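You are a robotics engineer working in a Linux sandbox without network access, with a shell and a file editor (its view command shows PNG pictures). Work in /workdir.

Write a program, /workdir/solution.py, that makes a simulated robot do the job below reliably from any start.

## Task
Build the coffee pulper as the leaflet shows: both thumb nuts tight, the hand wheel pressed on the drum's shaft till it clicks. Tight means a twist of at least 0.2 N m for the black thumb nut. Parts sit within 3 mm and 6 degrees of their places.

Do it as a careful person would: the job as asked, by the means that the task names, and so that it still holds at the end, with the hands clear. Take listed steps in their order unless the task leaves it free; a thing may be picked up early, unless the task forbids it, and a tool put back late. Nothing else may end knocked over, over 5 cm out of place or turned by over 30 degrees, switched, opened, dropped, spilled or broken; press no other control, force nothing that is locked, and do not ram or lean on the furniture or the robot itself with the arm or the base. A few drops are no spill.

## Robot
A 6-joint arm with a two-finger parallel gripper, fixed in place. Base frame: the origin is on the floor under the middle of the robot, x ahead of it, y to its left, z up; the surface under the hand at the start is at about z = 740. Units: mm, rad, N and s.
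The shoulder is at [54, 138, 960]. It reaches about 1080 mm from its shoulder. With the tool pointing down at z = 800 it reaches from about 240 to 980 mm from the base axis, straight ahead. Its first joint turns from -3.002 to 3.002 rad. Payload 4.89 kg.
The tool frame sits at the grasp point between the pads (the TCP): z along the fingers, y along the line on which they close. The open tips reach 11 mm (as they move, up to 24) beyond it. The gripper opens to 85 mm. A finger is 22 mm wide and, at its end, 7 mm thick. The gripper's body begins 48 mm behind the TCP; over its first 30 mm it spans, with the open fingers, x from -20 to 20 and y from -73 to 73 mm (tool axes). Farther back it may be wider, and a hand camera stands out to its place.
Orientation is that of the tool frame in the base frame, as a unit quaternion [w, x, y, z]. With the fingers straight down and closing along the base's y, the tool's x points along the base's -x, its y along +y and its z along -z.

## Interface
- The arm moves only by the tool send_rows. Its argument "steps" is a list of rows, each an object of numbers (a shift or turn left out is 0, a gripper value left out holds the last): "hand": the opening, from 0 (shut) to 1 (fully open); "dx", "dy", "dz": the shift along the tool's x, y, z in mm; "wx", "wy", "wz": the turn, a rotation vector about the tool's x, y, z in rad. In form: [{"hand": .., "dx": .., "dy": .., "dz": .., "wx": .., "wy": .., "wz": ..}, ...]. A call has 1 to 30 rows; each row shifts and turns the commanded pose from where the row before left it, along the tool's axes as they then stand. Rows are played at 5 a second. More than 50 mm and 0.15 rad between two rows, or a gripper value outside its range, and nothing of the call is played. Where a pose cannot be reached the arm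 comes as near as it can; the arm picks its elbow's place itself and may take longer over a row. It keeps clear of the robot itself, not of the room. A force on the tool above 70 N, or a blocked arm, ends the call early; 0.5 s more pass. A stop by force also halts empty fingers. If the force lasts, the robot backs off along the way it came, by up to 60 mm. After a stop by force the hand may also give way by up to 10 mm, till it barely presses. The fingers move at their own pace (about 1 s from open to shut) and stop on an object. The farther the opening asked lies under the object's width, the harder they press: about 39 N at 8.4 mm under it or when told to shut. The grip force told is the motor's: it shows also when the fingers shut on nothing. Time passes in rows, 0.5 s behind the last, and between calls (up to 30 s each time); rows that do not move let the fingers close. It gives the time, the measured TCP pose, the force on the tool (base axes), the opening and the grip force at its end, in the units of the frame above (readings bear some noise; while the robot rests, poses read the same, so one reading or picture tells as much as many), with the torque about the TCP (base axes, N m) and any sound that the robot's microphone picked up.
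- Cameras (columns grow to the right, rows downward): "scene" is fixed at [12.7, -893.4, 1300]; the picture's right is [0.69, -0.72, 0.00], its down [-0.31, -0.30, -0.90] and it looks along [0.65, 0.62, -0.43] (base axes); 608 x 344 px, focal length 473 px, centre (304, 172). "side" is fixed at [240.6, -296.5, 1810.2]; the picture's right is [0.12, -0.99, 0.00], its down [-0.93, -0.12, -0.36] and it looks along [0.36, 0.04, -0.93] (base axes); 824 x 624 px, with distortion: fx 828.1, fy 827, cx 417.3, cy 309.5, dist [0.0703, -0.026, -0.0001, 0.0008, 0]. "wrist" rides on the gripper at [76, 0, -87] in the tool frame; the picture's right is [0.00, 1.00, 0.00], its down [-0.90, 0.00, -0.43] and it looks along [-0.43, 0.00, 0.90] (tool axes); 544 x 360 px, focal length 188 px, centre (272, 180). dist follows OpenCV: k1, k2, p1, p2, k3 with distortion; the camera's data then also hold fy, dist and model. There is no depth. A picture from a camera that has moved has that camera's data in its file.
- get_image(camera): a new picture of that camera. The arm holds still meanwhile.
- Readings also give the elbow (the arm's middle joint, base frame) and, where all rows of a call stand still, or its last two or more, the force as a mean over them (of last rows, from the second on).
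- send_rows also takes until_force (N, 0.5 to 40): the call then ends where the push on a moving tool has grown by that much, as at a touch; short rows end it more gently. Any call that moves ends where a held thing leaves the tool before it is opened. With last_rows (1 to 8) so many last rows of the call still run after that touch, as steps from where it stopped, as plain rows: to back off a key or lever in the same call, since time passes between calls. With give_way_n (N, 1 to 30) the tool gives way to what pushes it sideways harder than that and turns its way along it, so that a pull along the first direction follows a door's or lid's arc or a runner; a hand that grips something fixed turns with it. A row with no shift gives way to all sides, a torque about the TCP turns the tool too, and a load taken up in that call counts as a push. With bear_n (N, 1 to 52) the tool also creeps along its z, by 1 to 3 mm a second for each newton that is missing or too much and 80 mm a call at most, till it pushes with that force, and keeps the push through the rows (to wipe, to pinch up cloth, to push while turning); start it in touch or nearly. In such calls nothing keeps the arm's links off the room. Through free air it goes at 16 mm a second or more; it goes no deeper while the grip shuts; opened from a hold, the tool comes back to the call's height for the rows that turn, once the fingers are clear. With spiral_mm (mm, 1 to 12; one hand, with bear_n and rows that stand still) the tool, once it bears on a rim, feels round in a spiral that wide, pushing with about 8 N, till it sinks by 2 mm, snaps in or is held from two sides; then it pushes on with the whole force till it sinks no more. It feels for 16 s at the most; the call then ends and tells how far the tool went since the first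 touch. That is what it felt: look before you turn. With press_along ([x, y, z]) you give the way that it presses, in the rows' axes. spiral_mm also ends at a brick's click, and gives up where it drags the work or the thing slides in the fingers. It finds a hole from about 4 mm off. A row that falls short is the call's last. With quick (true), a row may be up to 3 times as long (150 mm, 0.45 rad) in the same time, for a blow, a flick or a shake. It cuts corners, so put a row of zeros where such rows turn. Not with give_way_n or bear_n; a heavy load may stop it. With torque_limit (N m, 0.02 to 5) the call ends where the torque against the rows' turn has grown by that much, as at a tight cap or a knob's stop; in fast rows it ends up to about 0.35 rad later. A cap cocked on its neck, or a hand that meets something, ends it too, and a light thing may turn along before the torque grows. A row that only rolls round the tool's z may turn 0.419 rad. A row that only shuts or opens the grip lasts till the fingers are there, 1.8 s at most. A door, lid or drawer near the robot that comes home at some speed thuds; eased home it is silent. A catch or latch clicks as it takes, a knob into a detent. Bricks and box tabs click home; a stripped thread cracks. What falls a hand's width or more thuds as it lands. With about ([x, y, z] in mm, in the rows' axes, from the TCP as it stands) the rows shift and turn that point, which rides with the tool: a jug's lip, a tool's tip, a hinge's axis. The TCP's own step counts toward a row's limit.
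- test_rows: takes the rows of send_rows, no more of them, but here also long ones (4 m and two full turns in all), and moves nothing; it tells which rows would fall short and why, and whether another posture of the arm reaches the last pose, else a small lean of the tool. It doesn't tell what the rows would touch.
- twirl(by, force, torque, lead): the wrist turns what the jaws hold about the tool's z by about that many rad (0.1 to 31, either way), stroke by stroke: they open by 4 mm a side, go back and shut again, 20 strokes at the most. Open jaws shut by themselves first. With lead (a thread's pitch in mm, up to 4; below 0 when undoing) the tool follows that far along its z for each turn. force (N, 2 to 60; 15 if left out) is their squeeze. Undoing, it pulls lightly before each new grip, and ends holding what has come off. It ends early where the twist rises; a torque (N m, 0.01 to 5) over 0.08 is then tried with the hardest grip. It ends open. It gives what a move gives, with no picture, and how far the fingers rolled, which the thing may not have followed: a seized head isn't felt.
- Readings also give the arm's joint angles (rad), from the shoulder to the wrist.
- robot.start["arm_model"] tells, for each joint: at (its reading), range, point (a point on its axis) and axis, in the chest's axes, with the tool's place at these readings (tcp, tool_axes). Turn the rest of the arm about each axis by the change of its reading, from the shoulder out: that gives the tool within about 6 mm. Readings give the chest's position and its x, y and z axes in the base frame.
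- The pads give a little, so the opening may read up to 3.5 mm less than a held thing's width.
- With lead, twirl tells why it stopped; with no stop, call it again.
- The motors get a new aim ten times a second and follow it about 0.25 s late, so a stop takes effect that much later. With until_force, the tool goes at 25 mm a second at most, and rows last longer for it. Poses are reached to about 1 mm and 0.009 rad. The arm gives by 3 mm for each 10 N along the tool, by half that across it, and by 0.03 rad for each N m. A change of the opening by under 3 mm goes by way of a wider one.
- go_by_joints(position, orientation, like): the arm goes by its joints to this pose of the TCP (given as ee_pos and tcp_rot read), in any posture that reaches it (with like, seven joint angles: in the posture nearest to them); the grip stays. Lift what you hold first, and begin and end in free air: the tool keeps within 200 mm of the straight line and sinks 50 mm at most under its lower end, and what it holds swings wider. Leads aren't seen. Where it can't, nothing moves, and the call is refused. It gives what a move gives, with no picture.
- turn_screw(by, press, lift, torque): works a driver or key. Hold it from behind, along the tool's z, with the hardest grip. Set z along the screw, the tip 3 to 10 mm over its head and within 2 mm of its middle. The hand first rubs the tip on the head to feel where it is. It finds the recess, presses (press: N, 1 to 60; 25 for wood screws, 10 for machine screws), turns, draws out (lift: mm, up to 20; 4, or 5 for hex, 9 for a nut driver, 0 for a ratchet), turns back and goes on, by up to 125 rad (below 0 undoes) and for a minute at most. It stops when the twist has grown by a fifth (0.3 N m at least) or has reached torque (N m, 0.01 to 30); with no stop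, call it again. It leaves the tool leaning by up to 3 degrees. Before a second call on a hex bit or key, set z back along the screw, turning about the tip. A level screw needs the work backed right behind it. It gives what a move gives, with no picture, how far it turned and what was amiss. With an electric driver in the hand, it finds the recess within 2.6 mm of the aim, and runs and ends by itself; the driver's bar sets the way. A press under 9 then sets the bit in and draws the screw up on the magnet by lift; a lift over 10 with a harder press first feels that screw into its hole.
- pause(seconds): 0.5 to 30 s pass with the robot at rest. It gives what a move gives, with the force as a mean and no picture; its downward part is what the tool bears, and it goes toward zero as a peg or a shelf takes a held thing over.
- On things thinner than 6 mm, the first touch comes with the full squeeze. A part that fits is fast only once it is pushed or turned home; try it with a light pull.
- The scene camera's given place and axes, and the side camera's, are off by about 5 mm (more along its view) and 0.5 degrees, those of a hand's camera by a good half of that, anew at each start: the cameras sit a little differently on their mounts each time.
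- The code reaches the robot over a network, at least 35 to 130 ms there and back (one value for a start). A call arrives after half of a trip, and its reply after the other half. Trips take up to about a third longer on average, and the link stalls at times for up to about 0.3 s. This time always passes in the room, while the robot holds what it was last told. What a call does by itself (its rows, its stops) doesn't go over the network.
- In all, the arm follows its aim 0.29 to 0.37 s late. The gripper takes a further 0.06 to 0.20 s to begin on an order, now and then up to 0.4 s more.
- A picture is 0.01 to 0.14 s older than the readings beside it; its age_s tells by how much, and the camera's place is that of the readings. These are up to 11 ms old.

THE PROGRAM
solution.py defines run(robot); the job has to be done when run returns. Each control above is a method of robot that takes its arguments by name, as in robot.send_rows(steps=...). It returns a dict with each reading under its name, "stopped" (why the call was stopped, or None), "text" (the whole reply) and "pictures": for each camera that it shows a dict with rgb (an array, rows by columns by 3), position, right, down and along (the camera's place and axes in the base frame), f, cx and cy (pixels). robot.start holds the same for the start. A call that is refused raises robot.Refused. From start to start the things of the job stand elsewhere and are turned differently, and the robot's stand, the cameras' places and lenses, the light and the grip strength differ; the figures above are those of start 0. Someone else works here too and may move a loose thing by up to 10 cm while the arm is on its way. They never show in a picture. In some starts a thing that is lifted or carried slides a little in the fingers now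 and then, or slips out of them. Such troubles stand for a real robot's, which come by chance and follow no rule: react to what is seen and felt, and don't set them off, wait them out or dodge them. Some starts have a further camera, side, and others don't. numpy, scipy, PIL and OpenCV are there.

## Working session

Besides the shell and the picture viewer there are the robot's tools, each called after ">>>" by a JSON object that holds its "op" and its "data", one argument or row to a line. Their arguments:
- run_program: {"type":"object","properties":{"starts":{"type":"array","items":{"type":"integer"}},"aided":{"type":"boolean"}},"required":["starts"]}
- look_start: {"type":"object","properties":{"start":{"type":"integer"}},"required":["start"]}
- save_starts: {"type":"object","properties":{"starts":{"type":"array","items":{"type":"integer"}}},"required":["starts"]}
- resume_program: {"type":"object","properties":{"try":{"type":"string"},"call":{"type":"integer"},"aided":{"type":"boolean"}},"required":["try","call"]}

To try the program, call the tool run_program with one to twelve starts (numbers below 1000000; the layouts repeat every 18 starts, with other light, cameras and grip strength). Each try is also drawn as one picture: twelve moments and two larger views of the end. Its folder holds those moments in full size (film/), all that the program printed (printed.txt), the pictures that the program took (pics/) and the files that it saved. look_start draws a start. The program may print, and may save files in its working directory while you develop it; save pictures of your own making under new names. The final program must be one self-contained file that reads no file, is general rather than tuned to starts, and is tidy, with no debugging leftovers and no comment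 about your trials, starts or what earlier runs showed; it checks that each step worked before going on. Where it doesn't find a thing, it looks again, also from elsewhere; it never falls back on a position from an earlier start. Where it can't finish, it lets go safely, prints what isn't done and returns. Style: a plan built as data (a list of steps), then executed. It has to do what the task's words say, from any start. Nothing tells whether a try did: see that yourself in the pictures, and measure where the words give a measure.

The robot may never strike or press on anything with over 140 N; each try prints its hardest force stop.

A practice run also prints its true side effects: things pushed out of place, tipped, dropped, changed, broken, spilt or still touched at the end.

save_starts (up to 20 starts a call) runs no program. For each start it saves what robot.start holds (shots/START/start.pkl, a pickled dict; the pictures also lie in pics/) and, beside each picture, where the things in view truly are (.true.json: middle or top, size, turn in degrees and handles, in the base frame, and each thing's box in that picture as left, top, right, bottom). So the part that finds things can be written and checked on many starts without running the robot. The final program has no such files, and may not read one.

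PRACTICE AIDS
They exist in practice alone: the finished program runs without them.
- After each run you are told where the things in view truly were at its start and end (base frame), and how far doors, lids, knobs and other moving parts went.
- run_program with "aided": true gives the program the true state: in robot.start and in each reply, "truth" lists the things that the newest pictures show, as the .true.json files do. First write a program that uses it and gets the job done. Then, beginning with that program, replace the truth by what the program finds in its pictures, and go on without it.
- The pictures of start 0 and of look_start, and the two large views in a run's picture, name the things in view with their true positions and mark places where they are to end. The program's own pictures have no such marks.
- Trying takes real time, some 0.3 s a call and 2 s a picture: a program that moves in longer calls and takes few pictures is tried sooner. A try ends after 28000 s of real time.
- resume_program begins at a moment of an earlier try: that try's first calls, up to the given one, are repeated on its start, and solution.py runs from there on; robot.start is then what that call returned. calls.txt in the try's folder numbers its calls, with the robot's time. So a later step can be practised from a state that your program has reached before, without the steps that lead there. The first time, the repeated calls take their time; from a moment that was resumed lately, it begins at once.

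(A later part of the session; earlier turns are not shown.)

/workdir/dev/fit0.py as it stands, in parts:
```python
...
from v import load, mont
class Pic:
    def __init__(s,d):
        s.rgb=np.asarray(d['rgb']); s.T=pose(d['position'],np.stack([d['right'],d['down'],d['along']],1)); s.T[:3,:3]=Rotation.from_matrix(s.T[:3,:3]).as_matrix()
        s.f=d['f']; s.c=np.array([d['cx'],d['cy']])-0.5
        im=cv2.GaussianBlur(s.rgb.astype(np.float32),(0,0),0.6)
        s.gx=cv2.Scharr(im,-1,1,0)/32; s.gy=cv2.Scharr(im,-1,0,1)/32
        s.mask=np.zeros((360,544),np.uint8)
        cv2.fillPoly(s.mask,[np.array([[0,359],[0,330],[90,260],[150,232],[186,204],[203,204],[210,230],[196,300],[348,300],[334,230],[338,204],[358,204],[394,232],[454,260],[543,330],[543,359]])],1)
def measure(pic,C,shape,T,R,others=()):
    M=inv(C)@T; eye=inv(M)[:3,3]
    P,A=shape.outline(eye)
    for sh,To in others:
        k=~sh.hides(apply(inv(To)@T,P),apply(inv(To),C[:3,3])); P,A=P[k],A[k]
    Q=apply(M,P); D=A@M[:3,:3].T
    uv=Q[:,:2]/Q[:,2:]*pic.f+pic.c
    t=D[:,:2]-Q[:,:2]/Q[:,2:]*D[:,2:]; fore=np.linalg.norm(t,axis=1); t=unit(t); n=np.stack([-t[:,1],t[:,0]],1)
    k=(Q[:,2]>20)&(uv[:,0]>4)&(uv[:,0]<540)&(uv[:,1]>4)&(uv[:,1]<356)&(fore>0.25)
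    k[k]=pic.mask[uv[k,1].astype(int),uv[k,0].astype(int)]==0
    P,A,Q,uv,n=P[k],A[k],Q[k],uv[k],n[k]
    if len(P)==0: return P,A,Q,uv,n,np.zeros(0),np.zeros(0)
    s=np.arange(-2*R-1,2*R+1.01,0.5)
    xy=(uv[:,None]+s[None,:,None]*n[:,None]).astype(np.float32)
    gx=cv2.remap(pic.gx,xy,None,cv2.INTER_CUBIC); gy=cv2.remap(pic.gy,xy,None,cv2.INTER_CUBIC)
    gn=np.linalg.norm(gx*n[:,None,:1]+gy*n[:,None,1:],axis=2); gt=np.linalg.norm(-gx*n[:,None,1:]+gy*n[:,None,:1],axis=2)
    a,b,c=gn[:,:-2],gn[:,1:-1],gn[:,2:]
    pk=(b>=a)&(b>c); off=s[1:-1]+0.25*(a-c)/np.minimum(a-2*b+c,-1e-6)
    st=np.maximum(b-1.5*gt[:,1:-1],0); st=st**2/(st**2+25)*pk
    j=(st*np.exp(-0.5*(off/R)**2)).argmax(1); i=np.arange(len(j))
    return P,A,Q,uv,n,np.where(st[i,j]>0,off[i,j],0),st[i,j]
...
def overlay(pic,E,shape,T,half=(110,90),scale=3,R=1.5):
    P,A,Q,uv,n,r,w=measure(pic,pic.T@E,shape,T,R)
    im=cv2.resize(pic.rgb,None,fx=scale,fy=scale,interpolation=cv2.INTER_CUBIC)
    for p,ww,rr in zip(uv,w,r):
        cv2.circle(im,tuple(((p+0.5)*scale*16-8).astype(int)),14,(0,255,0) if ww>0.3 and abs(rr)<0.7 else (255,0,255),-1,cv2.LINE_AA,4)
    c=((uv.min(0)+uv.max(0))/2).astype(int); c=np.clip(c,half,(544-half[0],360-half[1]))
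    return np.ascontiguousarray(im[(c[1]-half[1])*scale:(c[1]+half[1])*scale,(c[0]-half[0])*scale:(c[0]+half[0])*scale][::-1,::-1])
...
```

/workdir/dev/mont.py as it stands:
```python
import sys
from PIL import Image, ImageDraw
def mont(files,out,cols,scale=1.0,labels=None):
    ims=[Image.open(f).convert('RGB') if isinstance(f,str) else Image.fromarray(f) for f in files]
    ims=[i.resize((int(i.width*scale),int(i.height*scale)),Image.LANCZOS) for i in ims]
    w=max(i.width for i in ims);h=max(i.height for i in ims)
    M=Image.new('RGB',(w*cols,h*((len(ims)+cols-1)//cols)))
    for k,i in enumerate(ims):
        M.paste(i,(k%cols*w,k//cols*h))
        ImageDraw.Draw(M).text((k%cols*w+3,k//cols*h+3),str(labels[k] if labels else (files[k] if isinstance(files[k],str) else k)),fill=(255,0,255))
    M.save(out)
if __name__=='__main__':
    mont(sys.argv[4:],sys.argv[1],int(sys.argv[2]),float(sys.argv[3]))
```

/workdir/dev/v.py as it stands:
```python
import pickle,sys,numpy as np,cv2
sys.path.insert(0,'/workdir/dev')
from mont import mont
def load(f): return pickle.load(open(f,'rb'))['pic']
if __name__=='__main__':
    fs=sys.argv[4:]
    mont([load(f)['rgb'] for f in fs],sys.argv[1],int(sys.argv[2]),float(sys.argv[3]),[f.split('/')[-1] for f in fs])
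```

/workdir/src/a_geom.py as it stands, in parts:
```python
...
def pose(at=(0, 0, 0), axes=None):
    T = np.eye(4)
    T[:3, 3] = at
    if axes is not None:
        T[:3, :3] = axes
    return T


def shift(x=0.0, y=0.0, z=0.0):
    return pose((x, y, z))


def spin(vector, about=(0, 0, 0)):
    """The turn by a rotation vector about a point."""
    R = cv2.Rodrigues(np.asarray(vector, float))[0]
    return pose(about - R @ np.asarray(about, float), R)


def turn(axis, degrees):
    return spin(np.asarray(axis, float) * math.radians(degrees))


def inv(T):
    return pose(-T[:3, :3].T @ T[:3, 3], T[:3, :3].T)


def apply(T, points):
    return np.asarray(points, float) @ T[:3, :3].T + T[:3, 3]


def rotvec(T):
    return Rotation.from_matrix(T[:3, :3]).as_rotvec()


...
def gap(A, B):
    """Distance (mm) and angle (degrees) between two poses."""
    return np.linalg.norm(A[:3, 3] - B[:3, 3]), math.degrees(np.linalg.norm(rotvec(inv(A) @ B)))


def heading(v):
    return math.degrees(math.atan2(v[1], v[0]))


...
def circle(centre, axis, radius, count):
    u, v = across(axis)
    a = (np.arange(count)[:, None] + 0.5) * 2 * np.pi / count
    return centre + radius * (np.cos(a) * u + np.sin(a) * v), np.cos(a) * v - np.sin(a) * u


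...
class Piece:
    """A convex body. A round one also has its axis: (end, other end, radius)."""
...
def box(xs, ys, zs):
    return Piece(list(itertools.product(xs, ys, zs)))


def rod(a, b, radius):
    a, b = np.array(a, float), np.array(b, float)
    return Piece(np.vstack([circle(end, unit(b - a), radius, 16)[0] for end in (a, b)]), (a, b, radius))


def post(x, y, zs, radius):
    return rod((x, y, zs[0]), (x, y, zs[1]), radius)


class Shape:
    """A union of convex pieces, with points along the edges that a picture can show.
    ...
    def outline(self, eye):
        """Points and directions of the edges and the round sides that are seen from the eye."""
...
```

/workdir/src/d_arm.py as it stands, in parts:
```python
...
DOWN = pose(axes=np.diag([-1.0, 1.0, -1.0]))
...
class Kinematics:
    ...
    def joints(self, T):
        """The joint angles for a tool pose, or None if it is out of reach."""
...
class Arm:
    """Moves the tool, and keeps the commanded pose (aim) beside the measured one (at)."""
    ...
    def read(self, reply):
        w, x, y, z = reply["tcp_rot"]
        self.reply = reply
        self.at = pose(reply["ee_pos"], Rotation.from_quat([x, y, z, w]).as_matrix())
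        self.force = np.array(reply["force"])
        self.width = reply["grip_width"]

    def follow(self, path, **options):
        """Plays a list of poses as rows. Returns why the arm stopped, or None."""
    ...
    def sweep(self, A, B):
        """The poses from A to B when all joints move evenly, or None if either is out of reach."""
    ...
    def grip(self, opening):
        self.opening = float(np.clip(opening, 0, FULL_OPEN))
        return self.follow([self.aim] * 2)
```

```bash
cd /workdir; sed -i '/q\[4\] = math.pi - q\[4\]/d' src/d_arm.py; cat > dev/x_util.py <<'E'

import pickle
def tool(p,yaw,lean=0,roll=0): return pose(p)@turn(Z,yaw)@turn(Y,-lean)@turn(X,roll)@DOWN
def go(a,T,z=None):
    pts=[T] if z is None else [pose([*a.aim[:2,3],max(z,a.aim[2,3])],a.aim[:3,:3]),pose([*T[:2,3],max(z,T[2,3])],T[:3,:3]),T]
    if any(a.kin.joints(P) is None for P in pts): print('unreachable',T[:3,3]); return False
    path=[];A=a.aim
    for P in pts:
        if max(gap(A,P))>0.01: path+=a.sweep(A,P)
        A=P
    s=a.follow(path+[T])
    if s: print('STOP',s)
    return True
def snap(a,name,cam='wrist'):
    r=a.robot.get_image(camera=cam); pic=r['pictures'][cam]
    pickle.dump(dict(pic=pic,at=a.at,width=a.width,truth=r.get('truth')),open(f'{name}.pkl','wb'))
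    return r
def view(target,yaw,lean,dist,off=0):
    T=tool([0,0,0],yaw,lean); d=T[:3,:3]@turn(Y,-25.5+off)[:3,2]
    T[:3,3]=np.array(target)-d*dist-T[:3,:3]@[76,0,-87]
    return T
E
cat src/a_geom.py src/d_arm.py dev/x_util.py > solution.py; cat >> solution.py <<'E'
def run(robot):
    a=Arm(robot)
    F=shift(569.4,-200.4,740)@turn(Z,36.5);k=0
    for yaw,lst in [(126.5,[([0,-20,135],0),([0,-30,135],-20),([-50,-20,135],10),([50,-20,135],10),([0,0,260],0),([0,-90,100],25)]),
                    (36.5,[([-30,0,140],-15),([30,20,140],0),([-90,-20,110],25)]),(81.5,[([0,0,140],5)]),(-8.5,[([0,20,140],5)]),
                    (-53.5,[([0,50,140],-15),([0,-10,140],15)]),
                    (-143.5,[([30,0,140],-15),([-30,20,140],0),([90,-20,110],25)])]:
        for p,t in lst:
            if go(a,tool(apply(F,p),yaw,t),890): snap(a,f'fr{k}'); k+=1
            print(np.round(a.kin.joints(a.at)-np.delete(a.reply['joint angles'],2),3),np.round(gap(a.aim,a.at),1),end=';')
    for name,c,lst in [('nut',[539,-366,755],[(0,0,135),(0,25,145),(-60,25,145),(0,40,150),(60,25,145)]),
                       ('wheel',[609,-446,765],[(0,0,165),(-90,0,165),(0,35,175),(80,0,165),(-45,20,170)]),
                       ('hopper',[767,-556,785],[(-66,30,165),(-66,0,175),(24,25,175),(-156,-10,175),(114,-10,175),(-20,10,175)]),
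                       ('drum',[651,49,777],[(5,0,175),(-85,10,175),(95,10,175),(5,25,175),(-60,25,175)]),
                       ('plate',[738,62,790],[(5,0,170),(5,25,180),(95,10,170),(-85,10,170),(-150,-5,170)]),
                       ('chute',[556,37,769],[(5,0,150),(5,25,155),(95,25,155),(-85,25,155),(-150,5,150)])]:
        for k,(yaw,lean,d) in enumerate(lst):
            if go(a,view(c,yaw,lean,d),900): snap(a,f'{name}{k}')
    go(a,tool([600,-200,1050],0),950); snap(a,'over0')
    for yaw in (43.8,-46.2):
        go(a,tool([240,-676,1080],yaw),1050)
        for w in [85,56,26,0] if yaw>0 else [0,85]:
            a.grip(w); a.grip(w); snap(a,f'gs{int(yaw)}_{w}','scene')
E
```

```text
(no output)
```

>>> {"op": "run_program", "data": {
  "starts": [0]
}}

```text
start 0: the program ran to its end; ended at 207 s after 113 calls; force stops 0; side effects: none; picture: runs/006_start0/film.png
truly, at the start (base frame, mm): pulper frame middle [569.0, -200.0, 799.0], turned 36.0 degrees; copper drum middle [651.0, 49.0, 777.0], turned -175.0 degrees; breast plate middle [738.0, 62.0, 785.0], turned -85.0 degrees; bean chute middle [556.0, 37.0, 769.0], turned -85.0 degrees; bearing cap middle [750.0, -260.0, 746.0], turned 38.0 degrees; bearing cap middle [627.0, -578.0, 755.0], turned -102.0 degrees; cherry hopper middle [767.0, -556.0, 778.0], turned 24.0 degrees; black thumb nut middle [517.0, -452.0, 752.0], turned 144.0 degrees; black thumb nut middle [539.0, -366.0, 752.0], turned 42.0 degrees; hand wheel middle [609.0, -446.0, 775.0], turned -93.0 degrees; left coffee pulper parts board middle [642.0, 54.0, 753.0], turned -85.0 degrees; yellow face cloth middle [706.0, 263.0, 760.0], its own corners [[608.0, 277.0, 743.0], [685.0, 205.0, 743.0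], [879.0, 282.0, 743.0], [675.0, 373.0, 745.0]], 34% lying open
truly, at the end (base frame, mm): pulper frame middle [569.0, -200.0, 799.0], turned 36.0 degrees; copper drum middle [651.0, 49.0, 777.0], turned -175.0 degrees; breast plate middle [738.0, 62.0, 785.0], turned -85.0 degrees; bean chute middle [556.0, 37.0, 769.0], turned -85.0 degrees; bearing cap middle [750.0, -260.0, 746.0], turned 38.0 degrees; bearing cap middle [627.0, -578.0, 755.0], turned -102.0 degrees; cherry hopper middle [767.0, -556.0, 778.0], turned 24.0 degrees; black thumb nut middle [517.0, -452.0, 752.0], turned 144.0 degrees; black thumb nut middle [539.0, -366.0, 752.0], turned 42.0 degrees; hand wheel middle [609.0, -446.0, 775.0], turned -93.0 degrees
[-0.001 -0.001 -0.    -0.003 -0.001  0.001] [1.8 0.3];[-0.001 -0.001  0.002  0.002 -0.001 -0.   ] [1.4 0.3];unreachable [ 541.1036127  -246.21827655  875.        ]
[-0.001 -0.001  0.002  0.002 -0.001 -0.   ] [1.4 0.3];[ 0.    -0.001  0.001  0.001 -0.     0.   ] [1.1 0.2];[ 0.    -0.001  0.001  0.     0.    -0.002] [1.2 0.2];unreachable [ 622.93405081 -272.74711746  840.        ]
[ 0.    -0.001  0.001  0.     0.    -0.002] [1.2 0.2];[ 0.001 -0.001  0.002  0.002  0.    -0.   ] [1.2 0.1];[ 0.001 -0.     0.001 -0.001 -0.    -0.002] [0.6 0.3];[ 0.    -0.001  0.001  0.002  0.001  0.   ] [1.6 0.2];[ 0.001  0.002 -0.001 -0.002 -0.     0.001] [0.8 0.2];[ 0.    -0.     0.002  0.001  0.001  0.002] [0.4 0.2];[-0.001 -0.001  0.001  0.     0.     0.001] [1.  0.1];[ 0.001 -0.     0.001  0.002  0.001 -0.001] [0.6 0.2];[-0.    -0.001  0.001  0.003  0.001  0.002] [0.9 0.3];[ 0.001 -0.001 -0.001 -0.001  0.001  0.001] [2.2 0.2];[ 0.    -0.    -0.001 -0.002  0.     0.003] [2.1 0.2];
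```

```bash
cd /workdir; python3 - <<'E'
import sys; sys.path.insert(0,'dev')
from v import *
R='runs/006_start0/'
mont([np.ascontiguousarray(load(R+f'gs{k}.pkl')['rgb'][:260,160:450]) for k in ['43_85','43_56','43_26','43_0','-46_0','-46_85']],'dev/m.png',3,2)
E
```

```text
(no output)
```

View /workdir/dev/m.png

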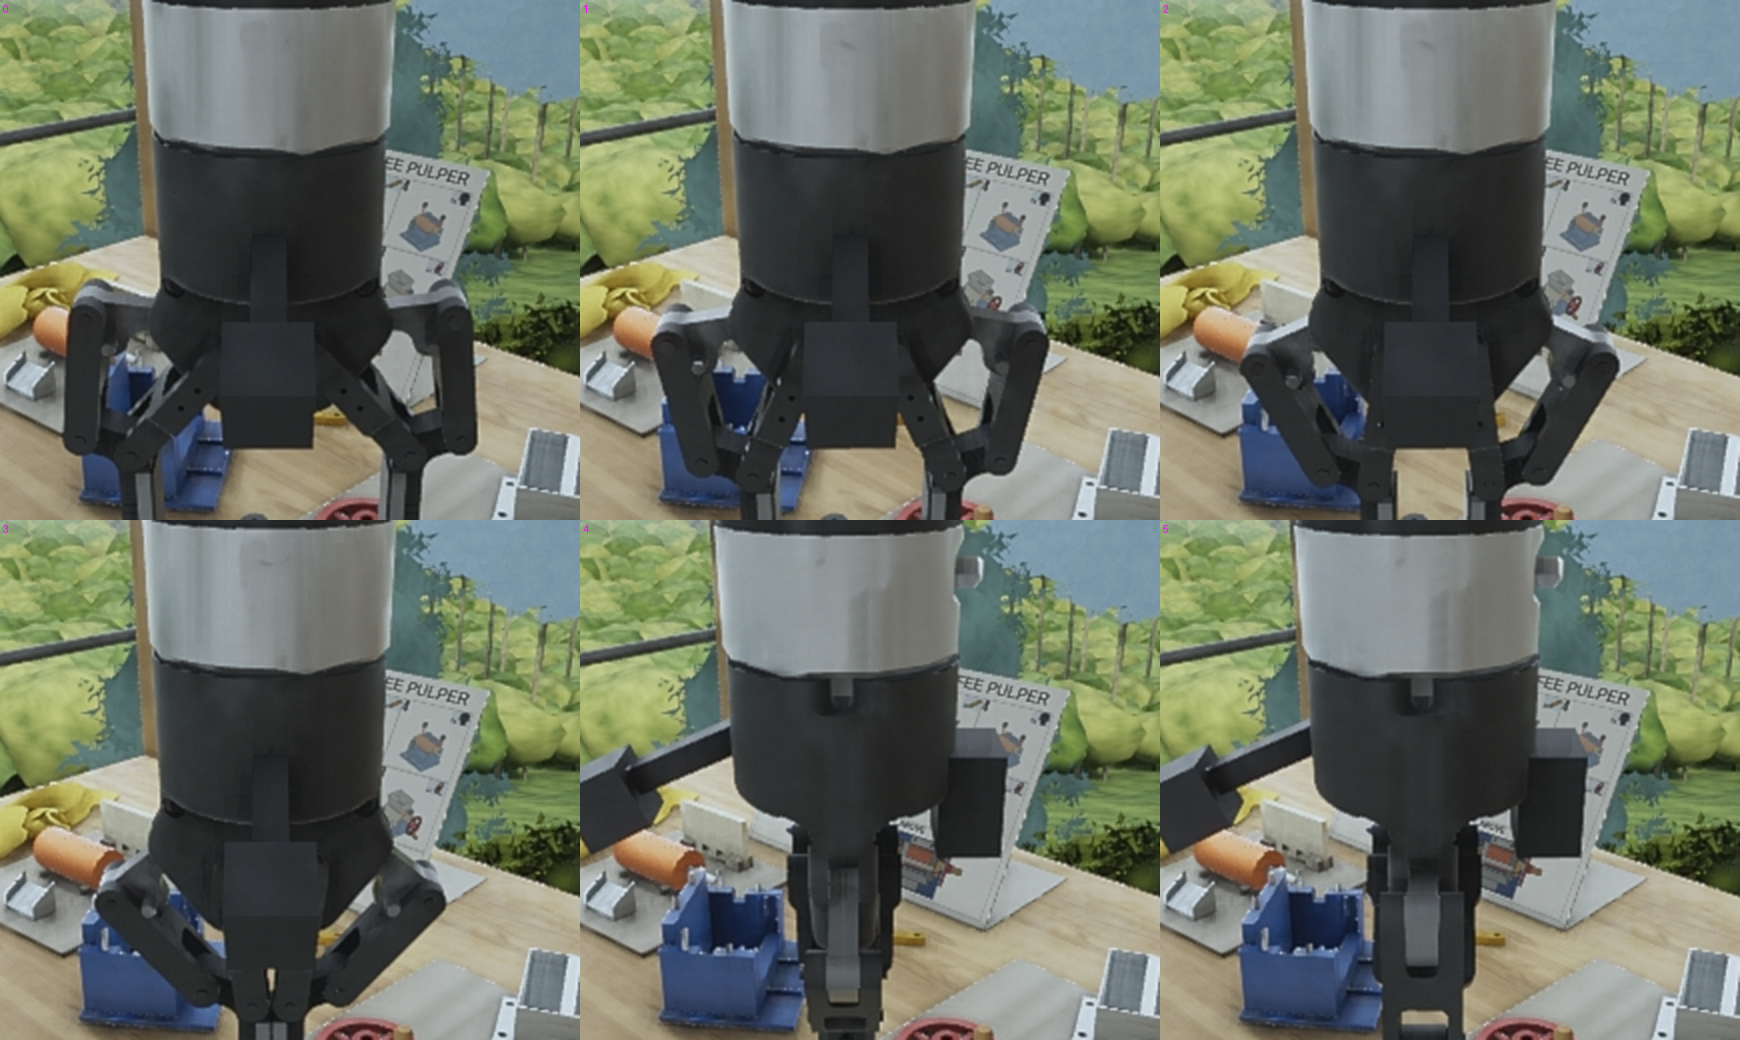

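```bash
cd /workdir; cat > dev/ortho.py <<'E'
exec(open('/workdir/dev/fit0.py').read())
import pickle
def ortho(pic,T,ur,vr,s=3,E=np.eye(4),grid=10):
    """plane z=0 of T; u along x, v along y"""
    u,v=np.meshgrid(np.arange(ur[0]*s,ur[1]*s)/s,np.arange(vr[0]*s,vr[1]*s)/s)
    Q=apply(inv(pic.T@E)@T,np.stack([u,v,0*u],-1)); uv=(Q[...,:2]/Q[...,2:]*pic.f+pic.c).astype(np.float32)
    im=cv2.remap(pic.rgb,uv,None,cv2.INTER_CUBIC); im=(255*(im/255.)**0.7).astype(np.uint8)
    for a in range(-300,300,grid):
        for b in range(-300,300,grid):
            cv2.circle(im,(int((a-ur[0])*s),int((b-vr[0])*s)),2 if a%50==0 and b%50==0 else 1,(255,0,0) if a==0 or b==0 else (0,255,255),-1)
    return im
E
python3 - <<'E'
exec(open('/workdir/dev/ortho.py').read())
ims=[]
for k in ['43_85','43_26','43_0','-46_0']:
    d=pickle.load(open(f'runs/006_start0/gs{k}.pkl','rb'))
    A=pose(axes=np.stack([Y,Z,X],1),at=[12,0,0]) if k[0]=='4' else pose(axes=np.stack([X,Z,-Y],1))
    ims.append(ortho(Pic(d['pic']),d['at']@A,(-80,80) if k[0]=='4' else (-70,110),(-160,40),2.6))
mont(ims,'dev/m.png',4)
E
```

```text
(no output)
```

View /workdir/dev/m.png

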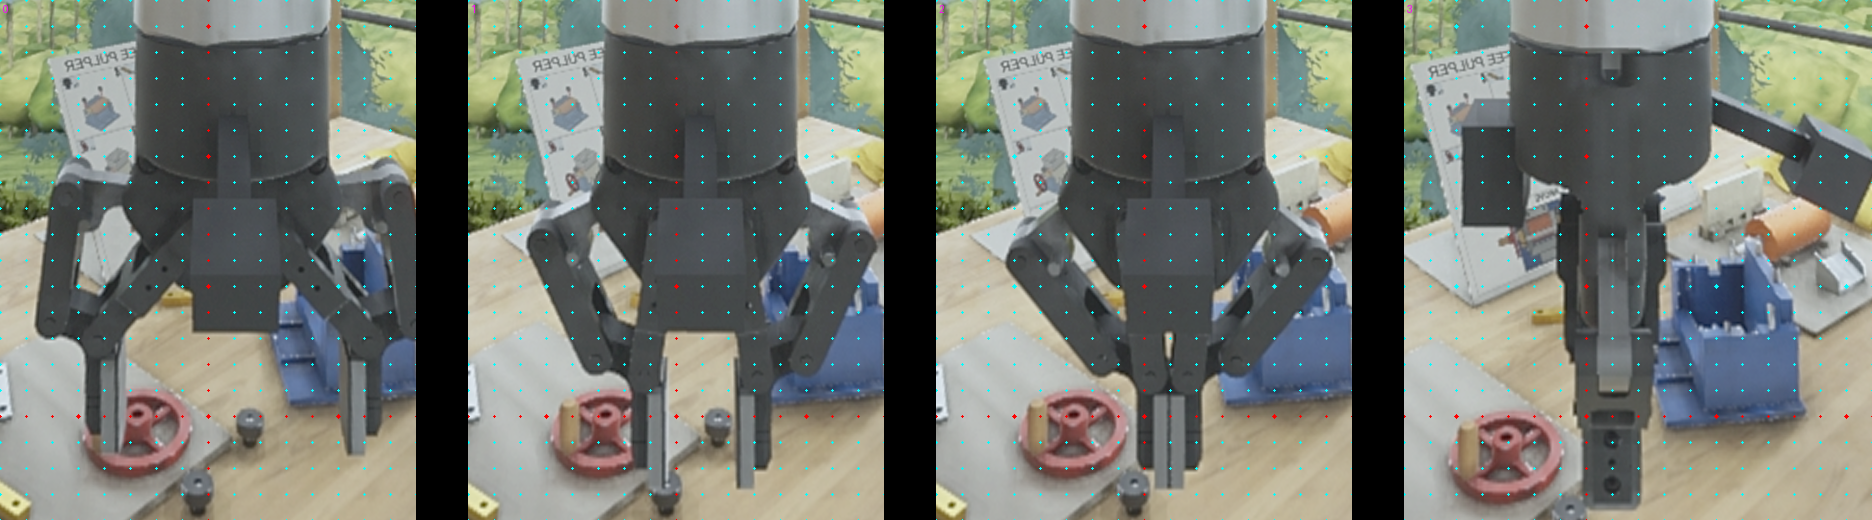

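```bash
cd /workdir; cat > dev/pfit.py <<'E'
exec(open('/workdir/dev/ortho.py').read())
from scipy.spatial import cKDTree
import glob
def allpts(sh,eye):
    h=sh.hides; sh.hides=lambda p,e: np.zeros(len(p),bool); P=sh.outline(eye)[0]; sh.hides=h; return P
def pfit(fn,par,T,pics,E,fitE=False,Rs=(3,2,1.5,1,1,1),fix=(2,3,4),others=(),sig=3.0):
    names=list(par); par=dict(par); p0=np.array([par[k] for k in names],float); n=len(names)
    for R in Rs:
        sh=fn(**par); eps=0.002; shs=[fn(**{**par,k:par[k]+eps}) for k in names]
        N=12+n; H=np.eye(N)*1e-6; b=np.zeros(N); rs=[]
        for pic in pics:
            C=pic.T@E; P,A,Q,uv,nn,r,w=measure(pic,C,sh,T,R,others)
            if len(P)<5: continue
            g=jac(pic,Q,nn); gw=g@C[:3,:3].T; gl=gw@T[:3,:3]; eye=apply(inv(T),C[:3,3])
            J=np.zeros((len(P),N)); J[:,:3]=gw; J[:,3:6]=np.cross(P@T[:3,:3].T,gw); J[:,6:9]=-g; J[:,9:12]=-np.cross(Q,g)
            for i,s2 in enumerate(shs):
                P2=allpts(s2,eye); d,j=cKDTree(P2).query(P); J[:,12+i]=np.where(d<4*eps,((P2[j]-P)*gl).sum(1)/eps,0)
            w=w/(1+(r/(0.4*R))**2); H+=J.T@(J*w[:,None]); b+=J.T@(w*r); rs.append(np.stack([r,w],1))
        for q in fix: H[q,q]+=1e13
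        e=np.r_[E[:3,3],rotvec(E)]; W=np.array([1/9]*3+[1/0.005**2]*3)*3; H[6:12,6:12]+=np.diag(W if fitE else W*1e12); b[6:12]-=W*e
        H[12:,12:]+=np.eye(n)*3/sig**2; b[12:]-=3/sig**2*(np.array([par[k] for k in names])-p0)
        d=np.linalg.solve(H,b); T=pose(d[:3])@spin(d[3:6],T[:3,3])@T; E=E@pose(d[6:9])@spin(d[9:12])
        for i,k in enumerate(names): par[k]+=d[12+i]
    rs=np.vstack(rs); sd=np.sqrt(np.diag(np.linalg.inv(H))*3)
    print('T',T[:3,3].round(2),round(heading(T[:3,0]),2),'E',E[:3,3].round(2),np.degrees(rotvec(E)).round(3),'w',rs[:,1].mean().round(2),'rms',np.sqrt((rs[:,0]**2*rs[:,1]).sum()/rs[:,1].sum()).round(2))
    print(', '.join(f'{k}={par[k]:.1f}'+('?' if sd[12+i]>0.5 else '') for i,k in enumerate(names)))
    return fn(**par),T,E
def pics_of(*pats): return [Pic(load(f)) for p in pats for f in sorted(glob.glob('/workdir/runs/'+p+'.pkl'))]
E
cat > dev/f1.py <<'E'
exec(open('/workdir/dev/pfit.py').read())
def fr(bt,bwf,bk,bwh,fr,sb,sh,xi,xo,n0,n1,nz,wh,sx,sy,sz,sr,px,py,pz,pr,hx,hy,hz,hr,k0,k1,kf,kg,kz,rx,r0,r1,rz):
    p=[box((-84,84),(-70,70),(0,bt)),box((-xi,xi),(bwf,bk),(bt,bwh)),box((-xi,xi),(fr,sb),(bt,sh))]
    for s in (1,-1):
        p+=[box((xi*s,xo*s),(fr,n0),(bt,wh)),box((xi*s,xo*s),(n1,bk),(bt,wh)),box((xi*s,xo*s),(n0,n1),(bt,nz)),
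            post(sx*s,sy,(wh,sz),sr),post(px*s,py,(wh,pz),pr),post(hx*s,hy,(bwh,hz),hr),box((k0*s,k1*s),(kf,fr),(bt,kz)),
            box((rx*s,xi*s),(fr,r0),(sh,rz)),box((rx*s,xi*s),(r1,sb),(sh,rz))]
    p+=[box((-k0,k0),(kf,kg),(bt,kz))]
    return Shape(p,step=4.013)
par=dict(bt=8,bwf=53,bk=66,bwh=103,fr=-29.5,sb=-11.3,sh=31.5,xi=60,xo=74,n0=12,n1=25.5,nz=67,wh=79,sx=67,sy=41,sz=103,sr=3,px=67,py=-3,pz=88,pr=3,hx=28,hy=59.5,hz=117,hr=4,k0=29,k1=33,kf=-68,kg=-64.5,kz=15,rx=53,r0=-26.5,r1=-14.5,rz=79)
pics=pics_of('006_start0/fr*','002_start0/frame[0246]')
F,T,E=pfit(fr,par,shift(568.9,-199.6,740)@turn(Z,36.5),pics,shift(-.4,1.4,-1.2),True,Rs=(2,1.5,1,1,1,1))
pickle.dump(E,open('/workdir/dev/E0.pkl','wb'))
for p in pics:
    i2=[[F,T.copy(),[p]]]
    import io,contextlib
    with contextlib.redirect_stdout(io.StringIO()): fit(i2,E,False,(2,1.5,1,1),flat=1)
    print((i2[0][1]-T)[:3,3].round(1),round(heading(i2[0][1][:3,0]),1),end='; ')
P=pics_of('006_start0/fr0','006_start0/fr5','006_start0/fr10')
mont([ortho(p,T@shift(z=z)@turn(X,180),(-85,85),(-75,75),3.6,E) for z in (79,) for p in P]+[ortho(P[0],T@shift(z=14)@turn(X,180),(-85,85),(-75,75),3.6,E),ortho(P[0],T@shift(y=41)@turn(X,-90),(-85,85),(-135,15),3.6,E),ortho(P[1],T@shift(x=67)@turn(Z,-90)@turn(X,-90),(-85,85),(-135,15),3.6,E)],'/workdir/dev/m.png',3)
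E
time python3 dev/f1.py
```

```text
T [ 568.46 -198.99  740.  ] 36.43 E [-0.31  1.39 -1.07] [-0.037 -0.007 -0.067] w 0.34 rms 0.41
bt=9.1, bwf=52.2, bk=65.3, bwh=103.0, fr=-30.1, sb=-12.1, sh=32.1, xi=59.9, xo=73.4, n0=10.8, n1=24.4, nz=67.5?, wh=79.5, sx=66.9, sy=40.2, sz=103.7, sr=2.8, px=66.9, py=-4.0, pz=88.9, pr=2.5, hx=28.1, hy=59.0, hz=117.1, hr=3.7, k0=28.4, k1=32.8, kf=-69.8, kg=-66.3, kz=15.2, rx=53.0, r0=-26.9, r1=-16.1, rz=79.0
[-0.1 -0.2  0.1] 36.5; [ 0.1 -0.4  1. ] 36.5; [-0.1  0.1 -0. ] 36.4; [ 0.2 -0.  -0.1] 36.4; [ 0.  -0.1  0.1] 36.4; [0.4 0.3 0. ] 36.1; [-0.2  0.1 -0.1] 36.3; [-0.1  0.1 -0.3] 36.5; [ 0.  -0.1  0. ] 36.5; [ 0.  -0.1 -0.1] 36.4; [ 0.6  0.5 -0.1] 36.7; [0.3 0.3 0.1] 36.6; [ 0.1  0.2 -0.2] 36.5; [ 0.  -0.2 -0. ] 36.3; [-0.2 -0.1 -0.1] 36.3; [-0.2 -0.2 -0. ] 36.4; [ 0.  -0.   0.4] 36.6; [0.1 0.  0.1] 36.5; 
real	0m46.723s
user	0m54.026s
sys	0m1.235s
```

View /workdir/dev/m.png

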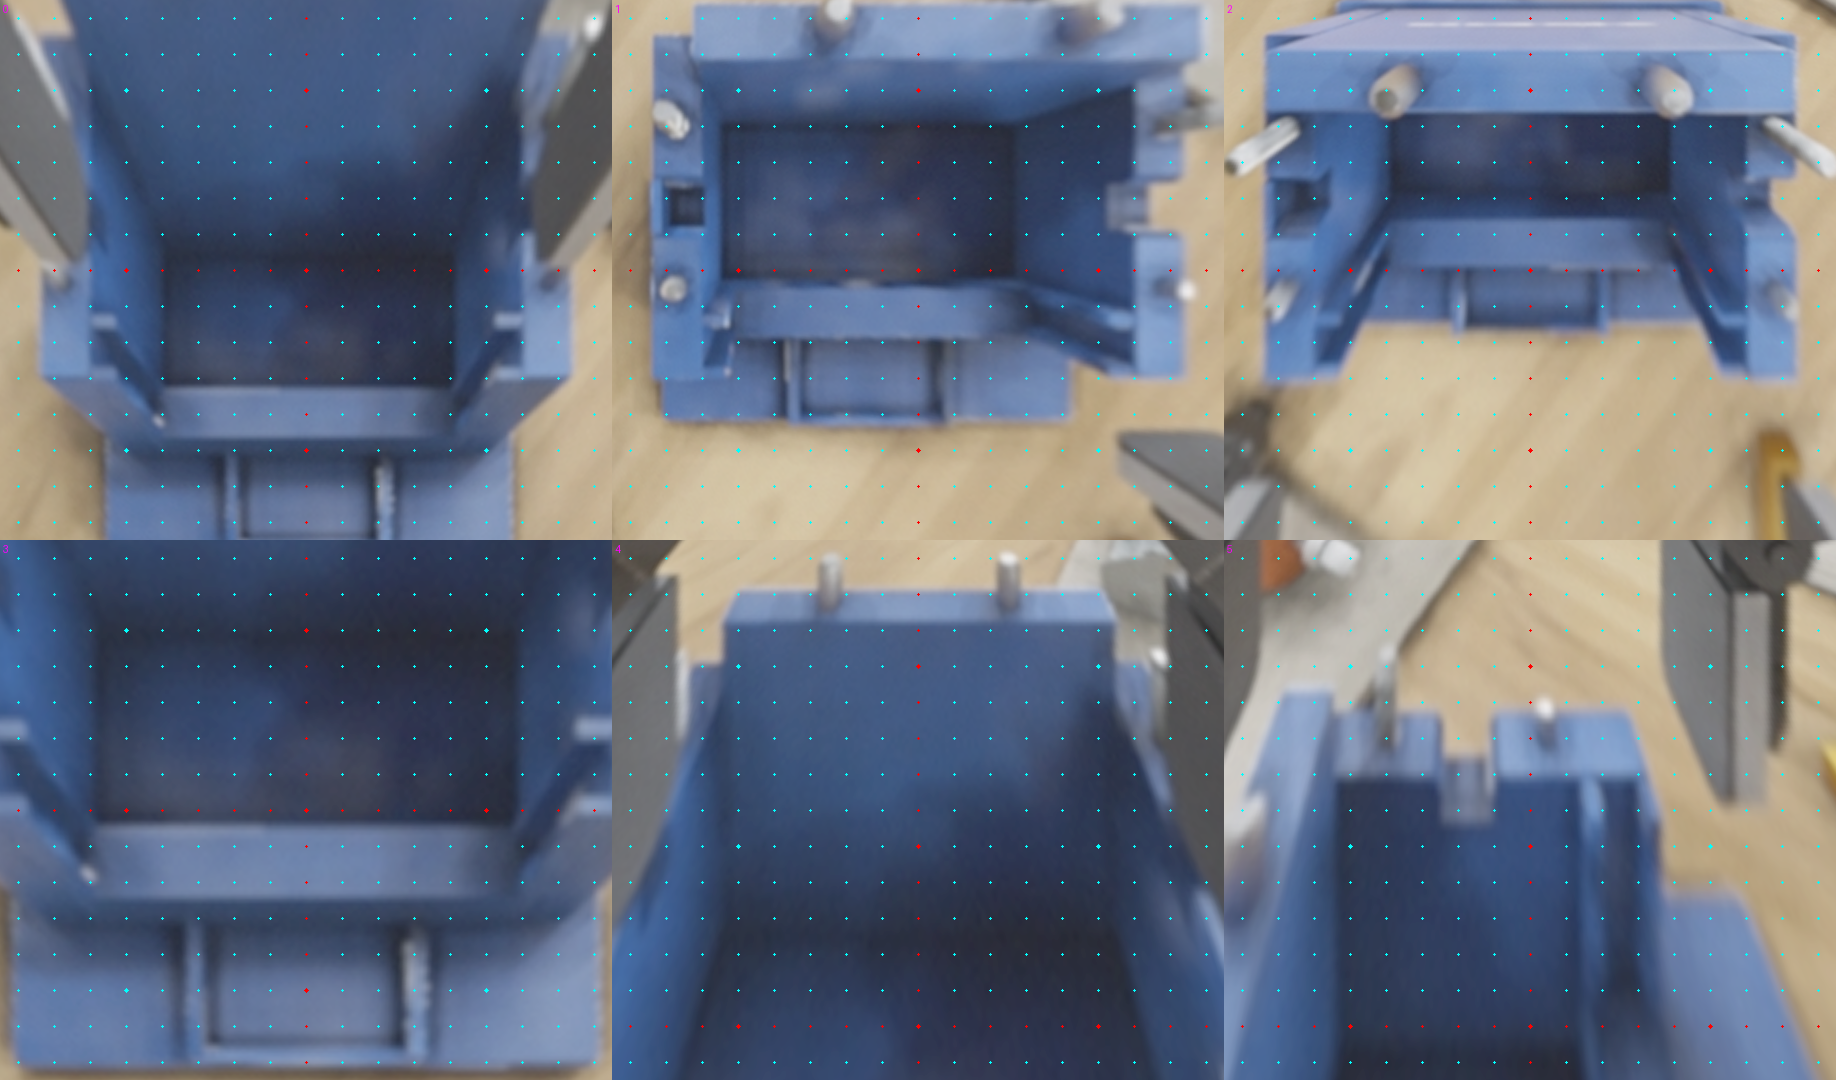

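```bash
cd /workdir; python3 - <<'E'
s=open('/workdir/dev/fit0.py').read()
s=s.replace("im=cv2.GaussianBlur(s.rgb.astype(np.float32),(0,0),0.6)","im=cv2.GaussianBlur((s.rgb.astype(np.float32)/255)**GAMMA,(0,0),0.6); s.lum=cv2.GaussianBlur(im,(0,0),1.5)")
s=s.replace("class Pic:","import os\nGAMMA=float(os.environ.get('G',2.2))\nclass Pic:")
s=s.replace("    gn=np.linalg.norm(","    k=cv2.remap(pic.lum,uv[:,None].astype(np.float32),None,cv2.INTER_LINEAR); k=255/GAMMA*(k+0.005)**(1/GAMMA-1); gx*=k; gy*=k\n    gn=np.linalg.norm(")
open('/workdir/dev/fit0.py','w').write(s)
s=open('/workdir/dev/f1.py').read()
s=s.split('pickle.dump')[0].replace('def fr(bt','def fr(b0,b1,bx,bt').replace('box((-84,84),(-70,70),(0,bt))','box((-bx,bx),(b0,b1),(0,bt))')
s=s.replace(s[s.index('par=dict'):s.index('pics=')],"par=dict(b0=-88,b1=52,bx=84,bt=8,bwf=34,bk=48,bwh=104,fr=-48,sb=-30,sh=32,xi=60,xo=74,n0=-6.6,n1=6.6,nz=68,wh=80,sx=67,sy=22,sz=104,sr=3,px=67,py=-22,pz=89,pr=2.7,hx=28,hy=41,hz=118,hr=4,k0=28.6,k1=32.6,kf=-88,kg=-84,kz=16,rx=53,r0=-45,r1=-34,rz=80)\n")
s=s.replace('shift(568.9,-199.6,740)@turn(Z,36.5)','shift(568.5,-199,740)@turn(Z,36.43)@shift(y=17.9)').replace('Rs=(2,1.5,1,1,1,1)','Rs=(1.5,1,1,1,1)')+"pickle.dump(E,open(f'/workdir/dev/E0_{GAMMA}.pkl','wb'))\n"
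open('/workdir/dev/f1.py','w').write(s)
E
export OMP_NUM_THREADS=1 OPENBLAS_NUM_THREADS=1; (G=1 python3 dev/f1.py > dev/o1 &  G=2.2 python3 dev/f1.py > dev/o2; wait); G=1.5 python3 dev/f1.py; cat dev/o1 dev/o2
```

```text
T [ 557.85 -184.6   740.  ] 36.43 E [-0.31  1.49 -1.14] [-0.021 -0.004 -0.067] w 0.34 rms 0.4
b0=-87.7?, b1=52.1?, bx=83.9, bt=9.3, bwf=34.3?, bk=47.5?, bwh=103.3, fr=-48.0?, sb=-30.1?, sh=32.2, xi=59.9, xo=73.5, n0=-7.1?, n1=6.4?, nz=67.9?, wh=79.7, sx=66.9, sy=22.1?, sz=103.9, sr=2.8, px=66.8, py=-22.0?, pz=89.1, pr=2.5, hx=28.0, hy=41.1?, hz=117.3, hr=3.7, k0=28.5, k1=32.6, kf=-87.7?, kg=-84.3?, kz=15.5, rx=53.0, r0=-44.9?, r1=-33.9?, rz=79.2?
T [ 557.89 -184.65  740.  ] 36.4 E [-0.28  1.4  -1.1 ] [-0.057 -0.014 -0.054] w 0.34 rms 0.41
b0=-87.6, b1=52.2, bx=83.9, bt=9.3, bwf=34.3, bk=47.5, bwh=103.3, fr=-47.9, sb=-29.9, sh=32.3, xi=59.8, xo=73.4, n0=-7.0, n1=6.5, nz=67.9?, wh=79.6, sx=66.9, sy=22.2, sz=103.9, sr=2.8, px=66.8, py=-21.9, pz=89.1, pr=2.5, hx=28.0, hy=41.2, hz=117.4, hr=3.7, k0=28.3, k1=32.7, kf=-87.6, kg=-84.0, kz=15.7, rx=53.0, r0=-44.7, r1=-33.9, rz=79.2
T [ 557.86 -184.6   740.  ] 36.44 E [-0.32  1.58 -1.14] [ 0.026 -0.001 -0.066] w 0.34 rms 0.4
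b0=-87.7?, b1=52.2?, bx=83.8, bt=9.3, bwf=34.5?, bk=47.5?, bwh=103.2, fr=-47.9?, sb=-30.3?, sh=32.0, xi=60.1, xo=73.6, n0=-7.1?, n1=6.4?, nz=67.7?, wh=79.6, sx=66.9, sy=22.2?, sz=103.7, sr=2.7, px=66.8, py=-21.9?, pz=89.0, pr=2.5, hx=28.0, hy=41.2?, hz=117.1, hr=3.7, k0=28.6, k1=32.5, kf=-87.6?, kg=-84.4?, kz=15.4, rx=53.0, r0=-45.1?, r1=-33.8?, rz=79.1?
```

```bash
cd /workdir; sed -i "s/os.environ.get('G',2.2)/os.environ.get('G',1.5)/" dev/fit0.py; cp dev/E0_1.5.pkl dev/E0.pkl; cat > dev/f2.py <<'E'
exec(open('/workdir/dev/pfit.py').read())
E=pickle.load(open('/workdir/dev/E0.pkl','rb')); ims=[]
def show(sh,T,pics,ks,half=(80,70)): ims.extend(overlay(pics[k],E,sh,T,half,3 if half[0]==80 else 6) for k in ks)
def hopper(tx,t0,t1,bx,b0,b1,h,t,c0,c1,ch,fx,f1,ft,hx,hr):
    def corner(i,j,top,inner):
        x=(tx if top else bx)-t*inner; y=((t0,t1) if top else (b0,b1))[j]+t*inner*(1-2*j)
        return (x*(2*i-1),y,h*top)
    ring=[(0,0),(1,0),(1,1),(0,1)]
    p=[Piece([corner(*c,top,inner) for c in (ring[k],ring[k-1]) for top in (0,1) for inner in (0,1)]) for k in range(4)]
    p+=[box((-tx+3,tx-3),(c0,c1),(h-ch,h)),box((-fx,fx),(b1-1,f1),(0,ft))]
    return Shape(p,rings=[((s*hx,41,ft),Z,hr) for s in (1,-1)],step=3.013)
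def drum(r,x0,x1,sr,e0,c0,c1,cr,e1):
    return Shape([rod((x0,0,0),(x1,0,0),r),rod((e0,0,0),(x0,0,0),sr),rod((x1,0,0),(c0,0,0),sr),rod((c0,0,0),(c1,0,0),cr),rod((c1,0,0),(e1,0,0),sr)],step=3.013)
def wheel(ro,ri,h,hr,hh,br,sw,s0,s1,kx,kr,kh):
    p=[post(0,0,(0,hh),hr),post(kx,0,(h,kh),kr),box((-ri-1,ri+1),(-sw,sw),(s0,s1)),box((-sw,sw),(-ri-1,ri+1),(s0,s1))]
    a=np.linspace(0,2*np.pi,17)
    pl=[Piece([(r*np.cos(b),r*np.sin(b),z) for r in (ri+1,ro-.1) for b in a[k:k+2] for z in (0,h-.05)]) for k in range(16)]
    return Shape(p,pl,[((0,0,z),Z,r) for z in (0,h) for r in (ri,ro)]+[((0,0,hh),Z,br)],step=3.013)
def nut(kr,k0,k1,br,hr): return Shape([post(0,0,(0,k0),br),post(0,0,(k0,k1),kr)],rings=[((0,0,k1),Z,hr)],step=2.013)
def cap(w,l,h,hy,hr): return Shape([box((-w,w),(-l,l),(0,h))],rings=[((0,s*hy,h),Z,hr) for s in (1,-1)],step=2.013)
def plate(w,l,h): return Shape([box((-l,l),(-w,w),(0,h))],step=3.013)
def chute(xo,xi,l,f0,f1,c0,c1):
    return Shape([Piece([(x,y,z) for x in xs for y,z in ((-l,0),(l,0),(-l,a),(l,b))]) for xs,a,b in (((-xi,xi),f0,f1),((xi,xo),c0,c1),((-xo,-xi),c0,c1))],step=2.013)
w=sys.argv[1:]
if 'h' in w:
    pics=pics_of('006_start0/hopper*','003_start0/hopper[1245]')
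    sh,T,_=pfit(hopper,dict(tx=56,t0=-59,t1=28,bx=38,b0=-43,b1=24,h=58,t=2.5,c0=-21,c1=-9,ch=10,fx=40,f1=50,ft=4,hx=28,hr=4.7),shift(767,-556,749)@turn(Z,24)@shift(y=4.5),pics,E,Rs=(5,4,3,2,1.5,1,1),sig=6); show(sh,T,pics,(0,2,4))
if 'w' in w:
    pics=pics_of('006_start0/wheel*','003_start0/wheel[124]')
    sh,T,_=pfit(wheel,dict(ro=50,ri=39,h=9,hr=12,hh=22,br=5.5,sw=4,s0=1,s1=7,kx=43,kr=9,kh=53),shift(609,-445,749)@turn(Z,-93),pics,E,Rs=(4,3,2,1.5,1,1)); show(sh,T,pics,(0,2,3))
if 'd' in w:
    pics=pics_of('006_start0/drum*','003_start0/drum[0134]','003_start0/shaft*')
    sh,T,_=pfit(drum,dict(r=28,x0=-56,x1=56,sr=6,e0=-70,c0=76,c1=86,cr=9,e1=106),shift(651,49,777)@turn(Z,-85)@shift(x=-18),pics,E,Rs=(5,4,3,2,1.5,1,1),fix=(3,4),sig=6); show(sh,T,pics,(0,1,9))
if 'n' in w:
    pics=pics_of('006_start0/nut*')
    sh,T,_=pfit(nut,dict(kr=13,k0=11,k1=24,br=7,hr=3.3),shift(539,-366,740),pics,E,Rs=(3,2,1.5,1,1),fix=(2,3,4,5)); show(sh,T,pics,(0,3),(40,35))
if 'c' in w:
    pics=pics_of('003_start0/cap*')
    sh,T,_=pfit(cap,dict(w=7,l=32,h=12,hy=22,hr=3.6),shift(750,-260,740)@turn(Z,38),pics,E,Rs=(3,2,1.5,1,1))
if 'p' in w:
    pics=pics_of('006_start0/plate*')
    sh,T,_=pfit(plate,dict(w=5,l=59,h=72),shift(738,62,749)@turn(Z,-85),pics,E,Rs=(3,2,1.5,1,1))
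if 'u' in w:
    pics=pics_of('006_start0/chute*','003_start0/chute[0246]')
    sh,T,_=pfit(chute,dict(xo=28,xi=25,l=17,f0=10,f1=28,c0=22,c1=40),shift(556,37,749)@turn(Z,-85),pics,E,Rs=(4,3,2,1.5,1,1)); show(sh,T,pics,(2,),(40,35))
mont(ims,f'/workdir/dev/m{w[0]}.png',3)
E
export OMP_NUM_THREADS=1 OPENBLAS_NUM_THREADS=1; (python3 dev/f2.py h w > dev/o1 &  python3 dev/f2.py d n c p u > dev/o2; wait); cat dev/o1 dev/o2; python3 dev/mont.py dev/m.png 1 1 dev/mh.png dev/md.png
```

```text
T [ 764.14 -550.16  749.  ] 23.74 E [-0.31  1.49 -1.14] [-0.021 -0.004 -0.067] w 0.34 rms 0.45
tx=55.9, t0=-60.2, t1=28.4, bx=39.7, b0=-39.2, b1=23.5, h=58.0, t=1.4, c0=-20.8, c1=-8.8, ch=10.8, fx=40.0, f1=48.7, ft=4.7, hx=28.0, hr=4.1
T [ 609.22 -444.64  749.  ] -92.69 E [-0.31  1.49 -1.14] [-0.021 -0.004 -0.067] w 0.46 rms 0.3
ro=49.9, ri=39.6, h=9.8, hr=12.9, hh=20.0, br=5.9, sw=3.9, s0=2.4?, s1=6.1, kx=42.8, kr=8.9, kh=50.2?
T [650.15  67.39 776.86] -85.42 E [-0.31  1.49 -1.14] [-0.021 -0.004 -0.067] w 0.4 rms 0.36
r=28.1, x0=-57.3?, x1=57.9?, sr=6.0, e0=-70.1?, c0=75.5?, c1=86.1?, cr=9.5, e1=105.8?
T [ 538.79 -365.58  740.  ] 0.0 E [-0.31  1.49 -1.14] [-0.021 -0.004 -0.067] w 0.41 rms 0.36
kr=13.1, k0=12.3, k1=23.7, br=6.9, hr=3.2
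T [ 749.73 -259.83  740.  ] 38.06 E [-0.31  1.49 -1.14] [-0.021 -0.004 -0.067] w 0.46 rms 0.28
w=6.7, l=31.9, h=12.2, hy=21.9, hr=3.4
T [738.02  62.25 749.  ] -85.38 E [-0.31  1.49 -1.14] [-0.021 -0.004 -0.067] w 0.6 rms 0.21
w=5.1, l=59.1, h=71.9
T [555.5   37.49 749.  ] -85.45 E [-0.31  1.49 -1.14] [-0.021 -0.004 -0.067] w 0.35 rms 0.4
xo=27.9, xi=25.0, l=16.9, f0=6.6, f1=26.0, c0=20.6, c1=39.6
```

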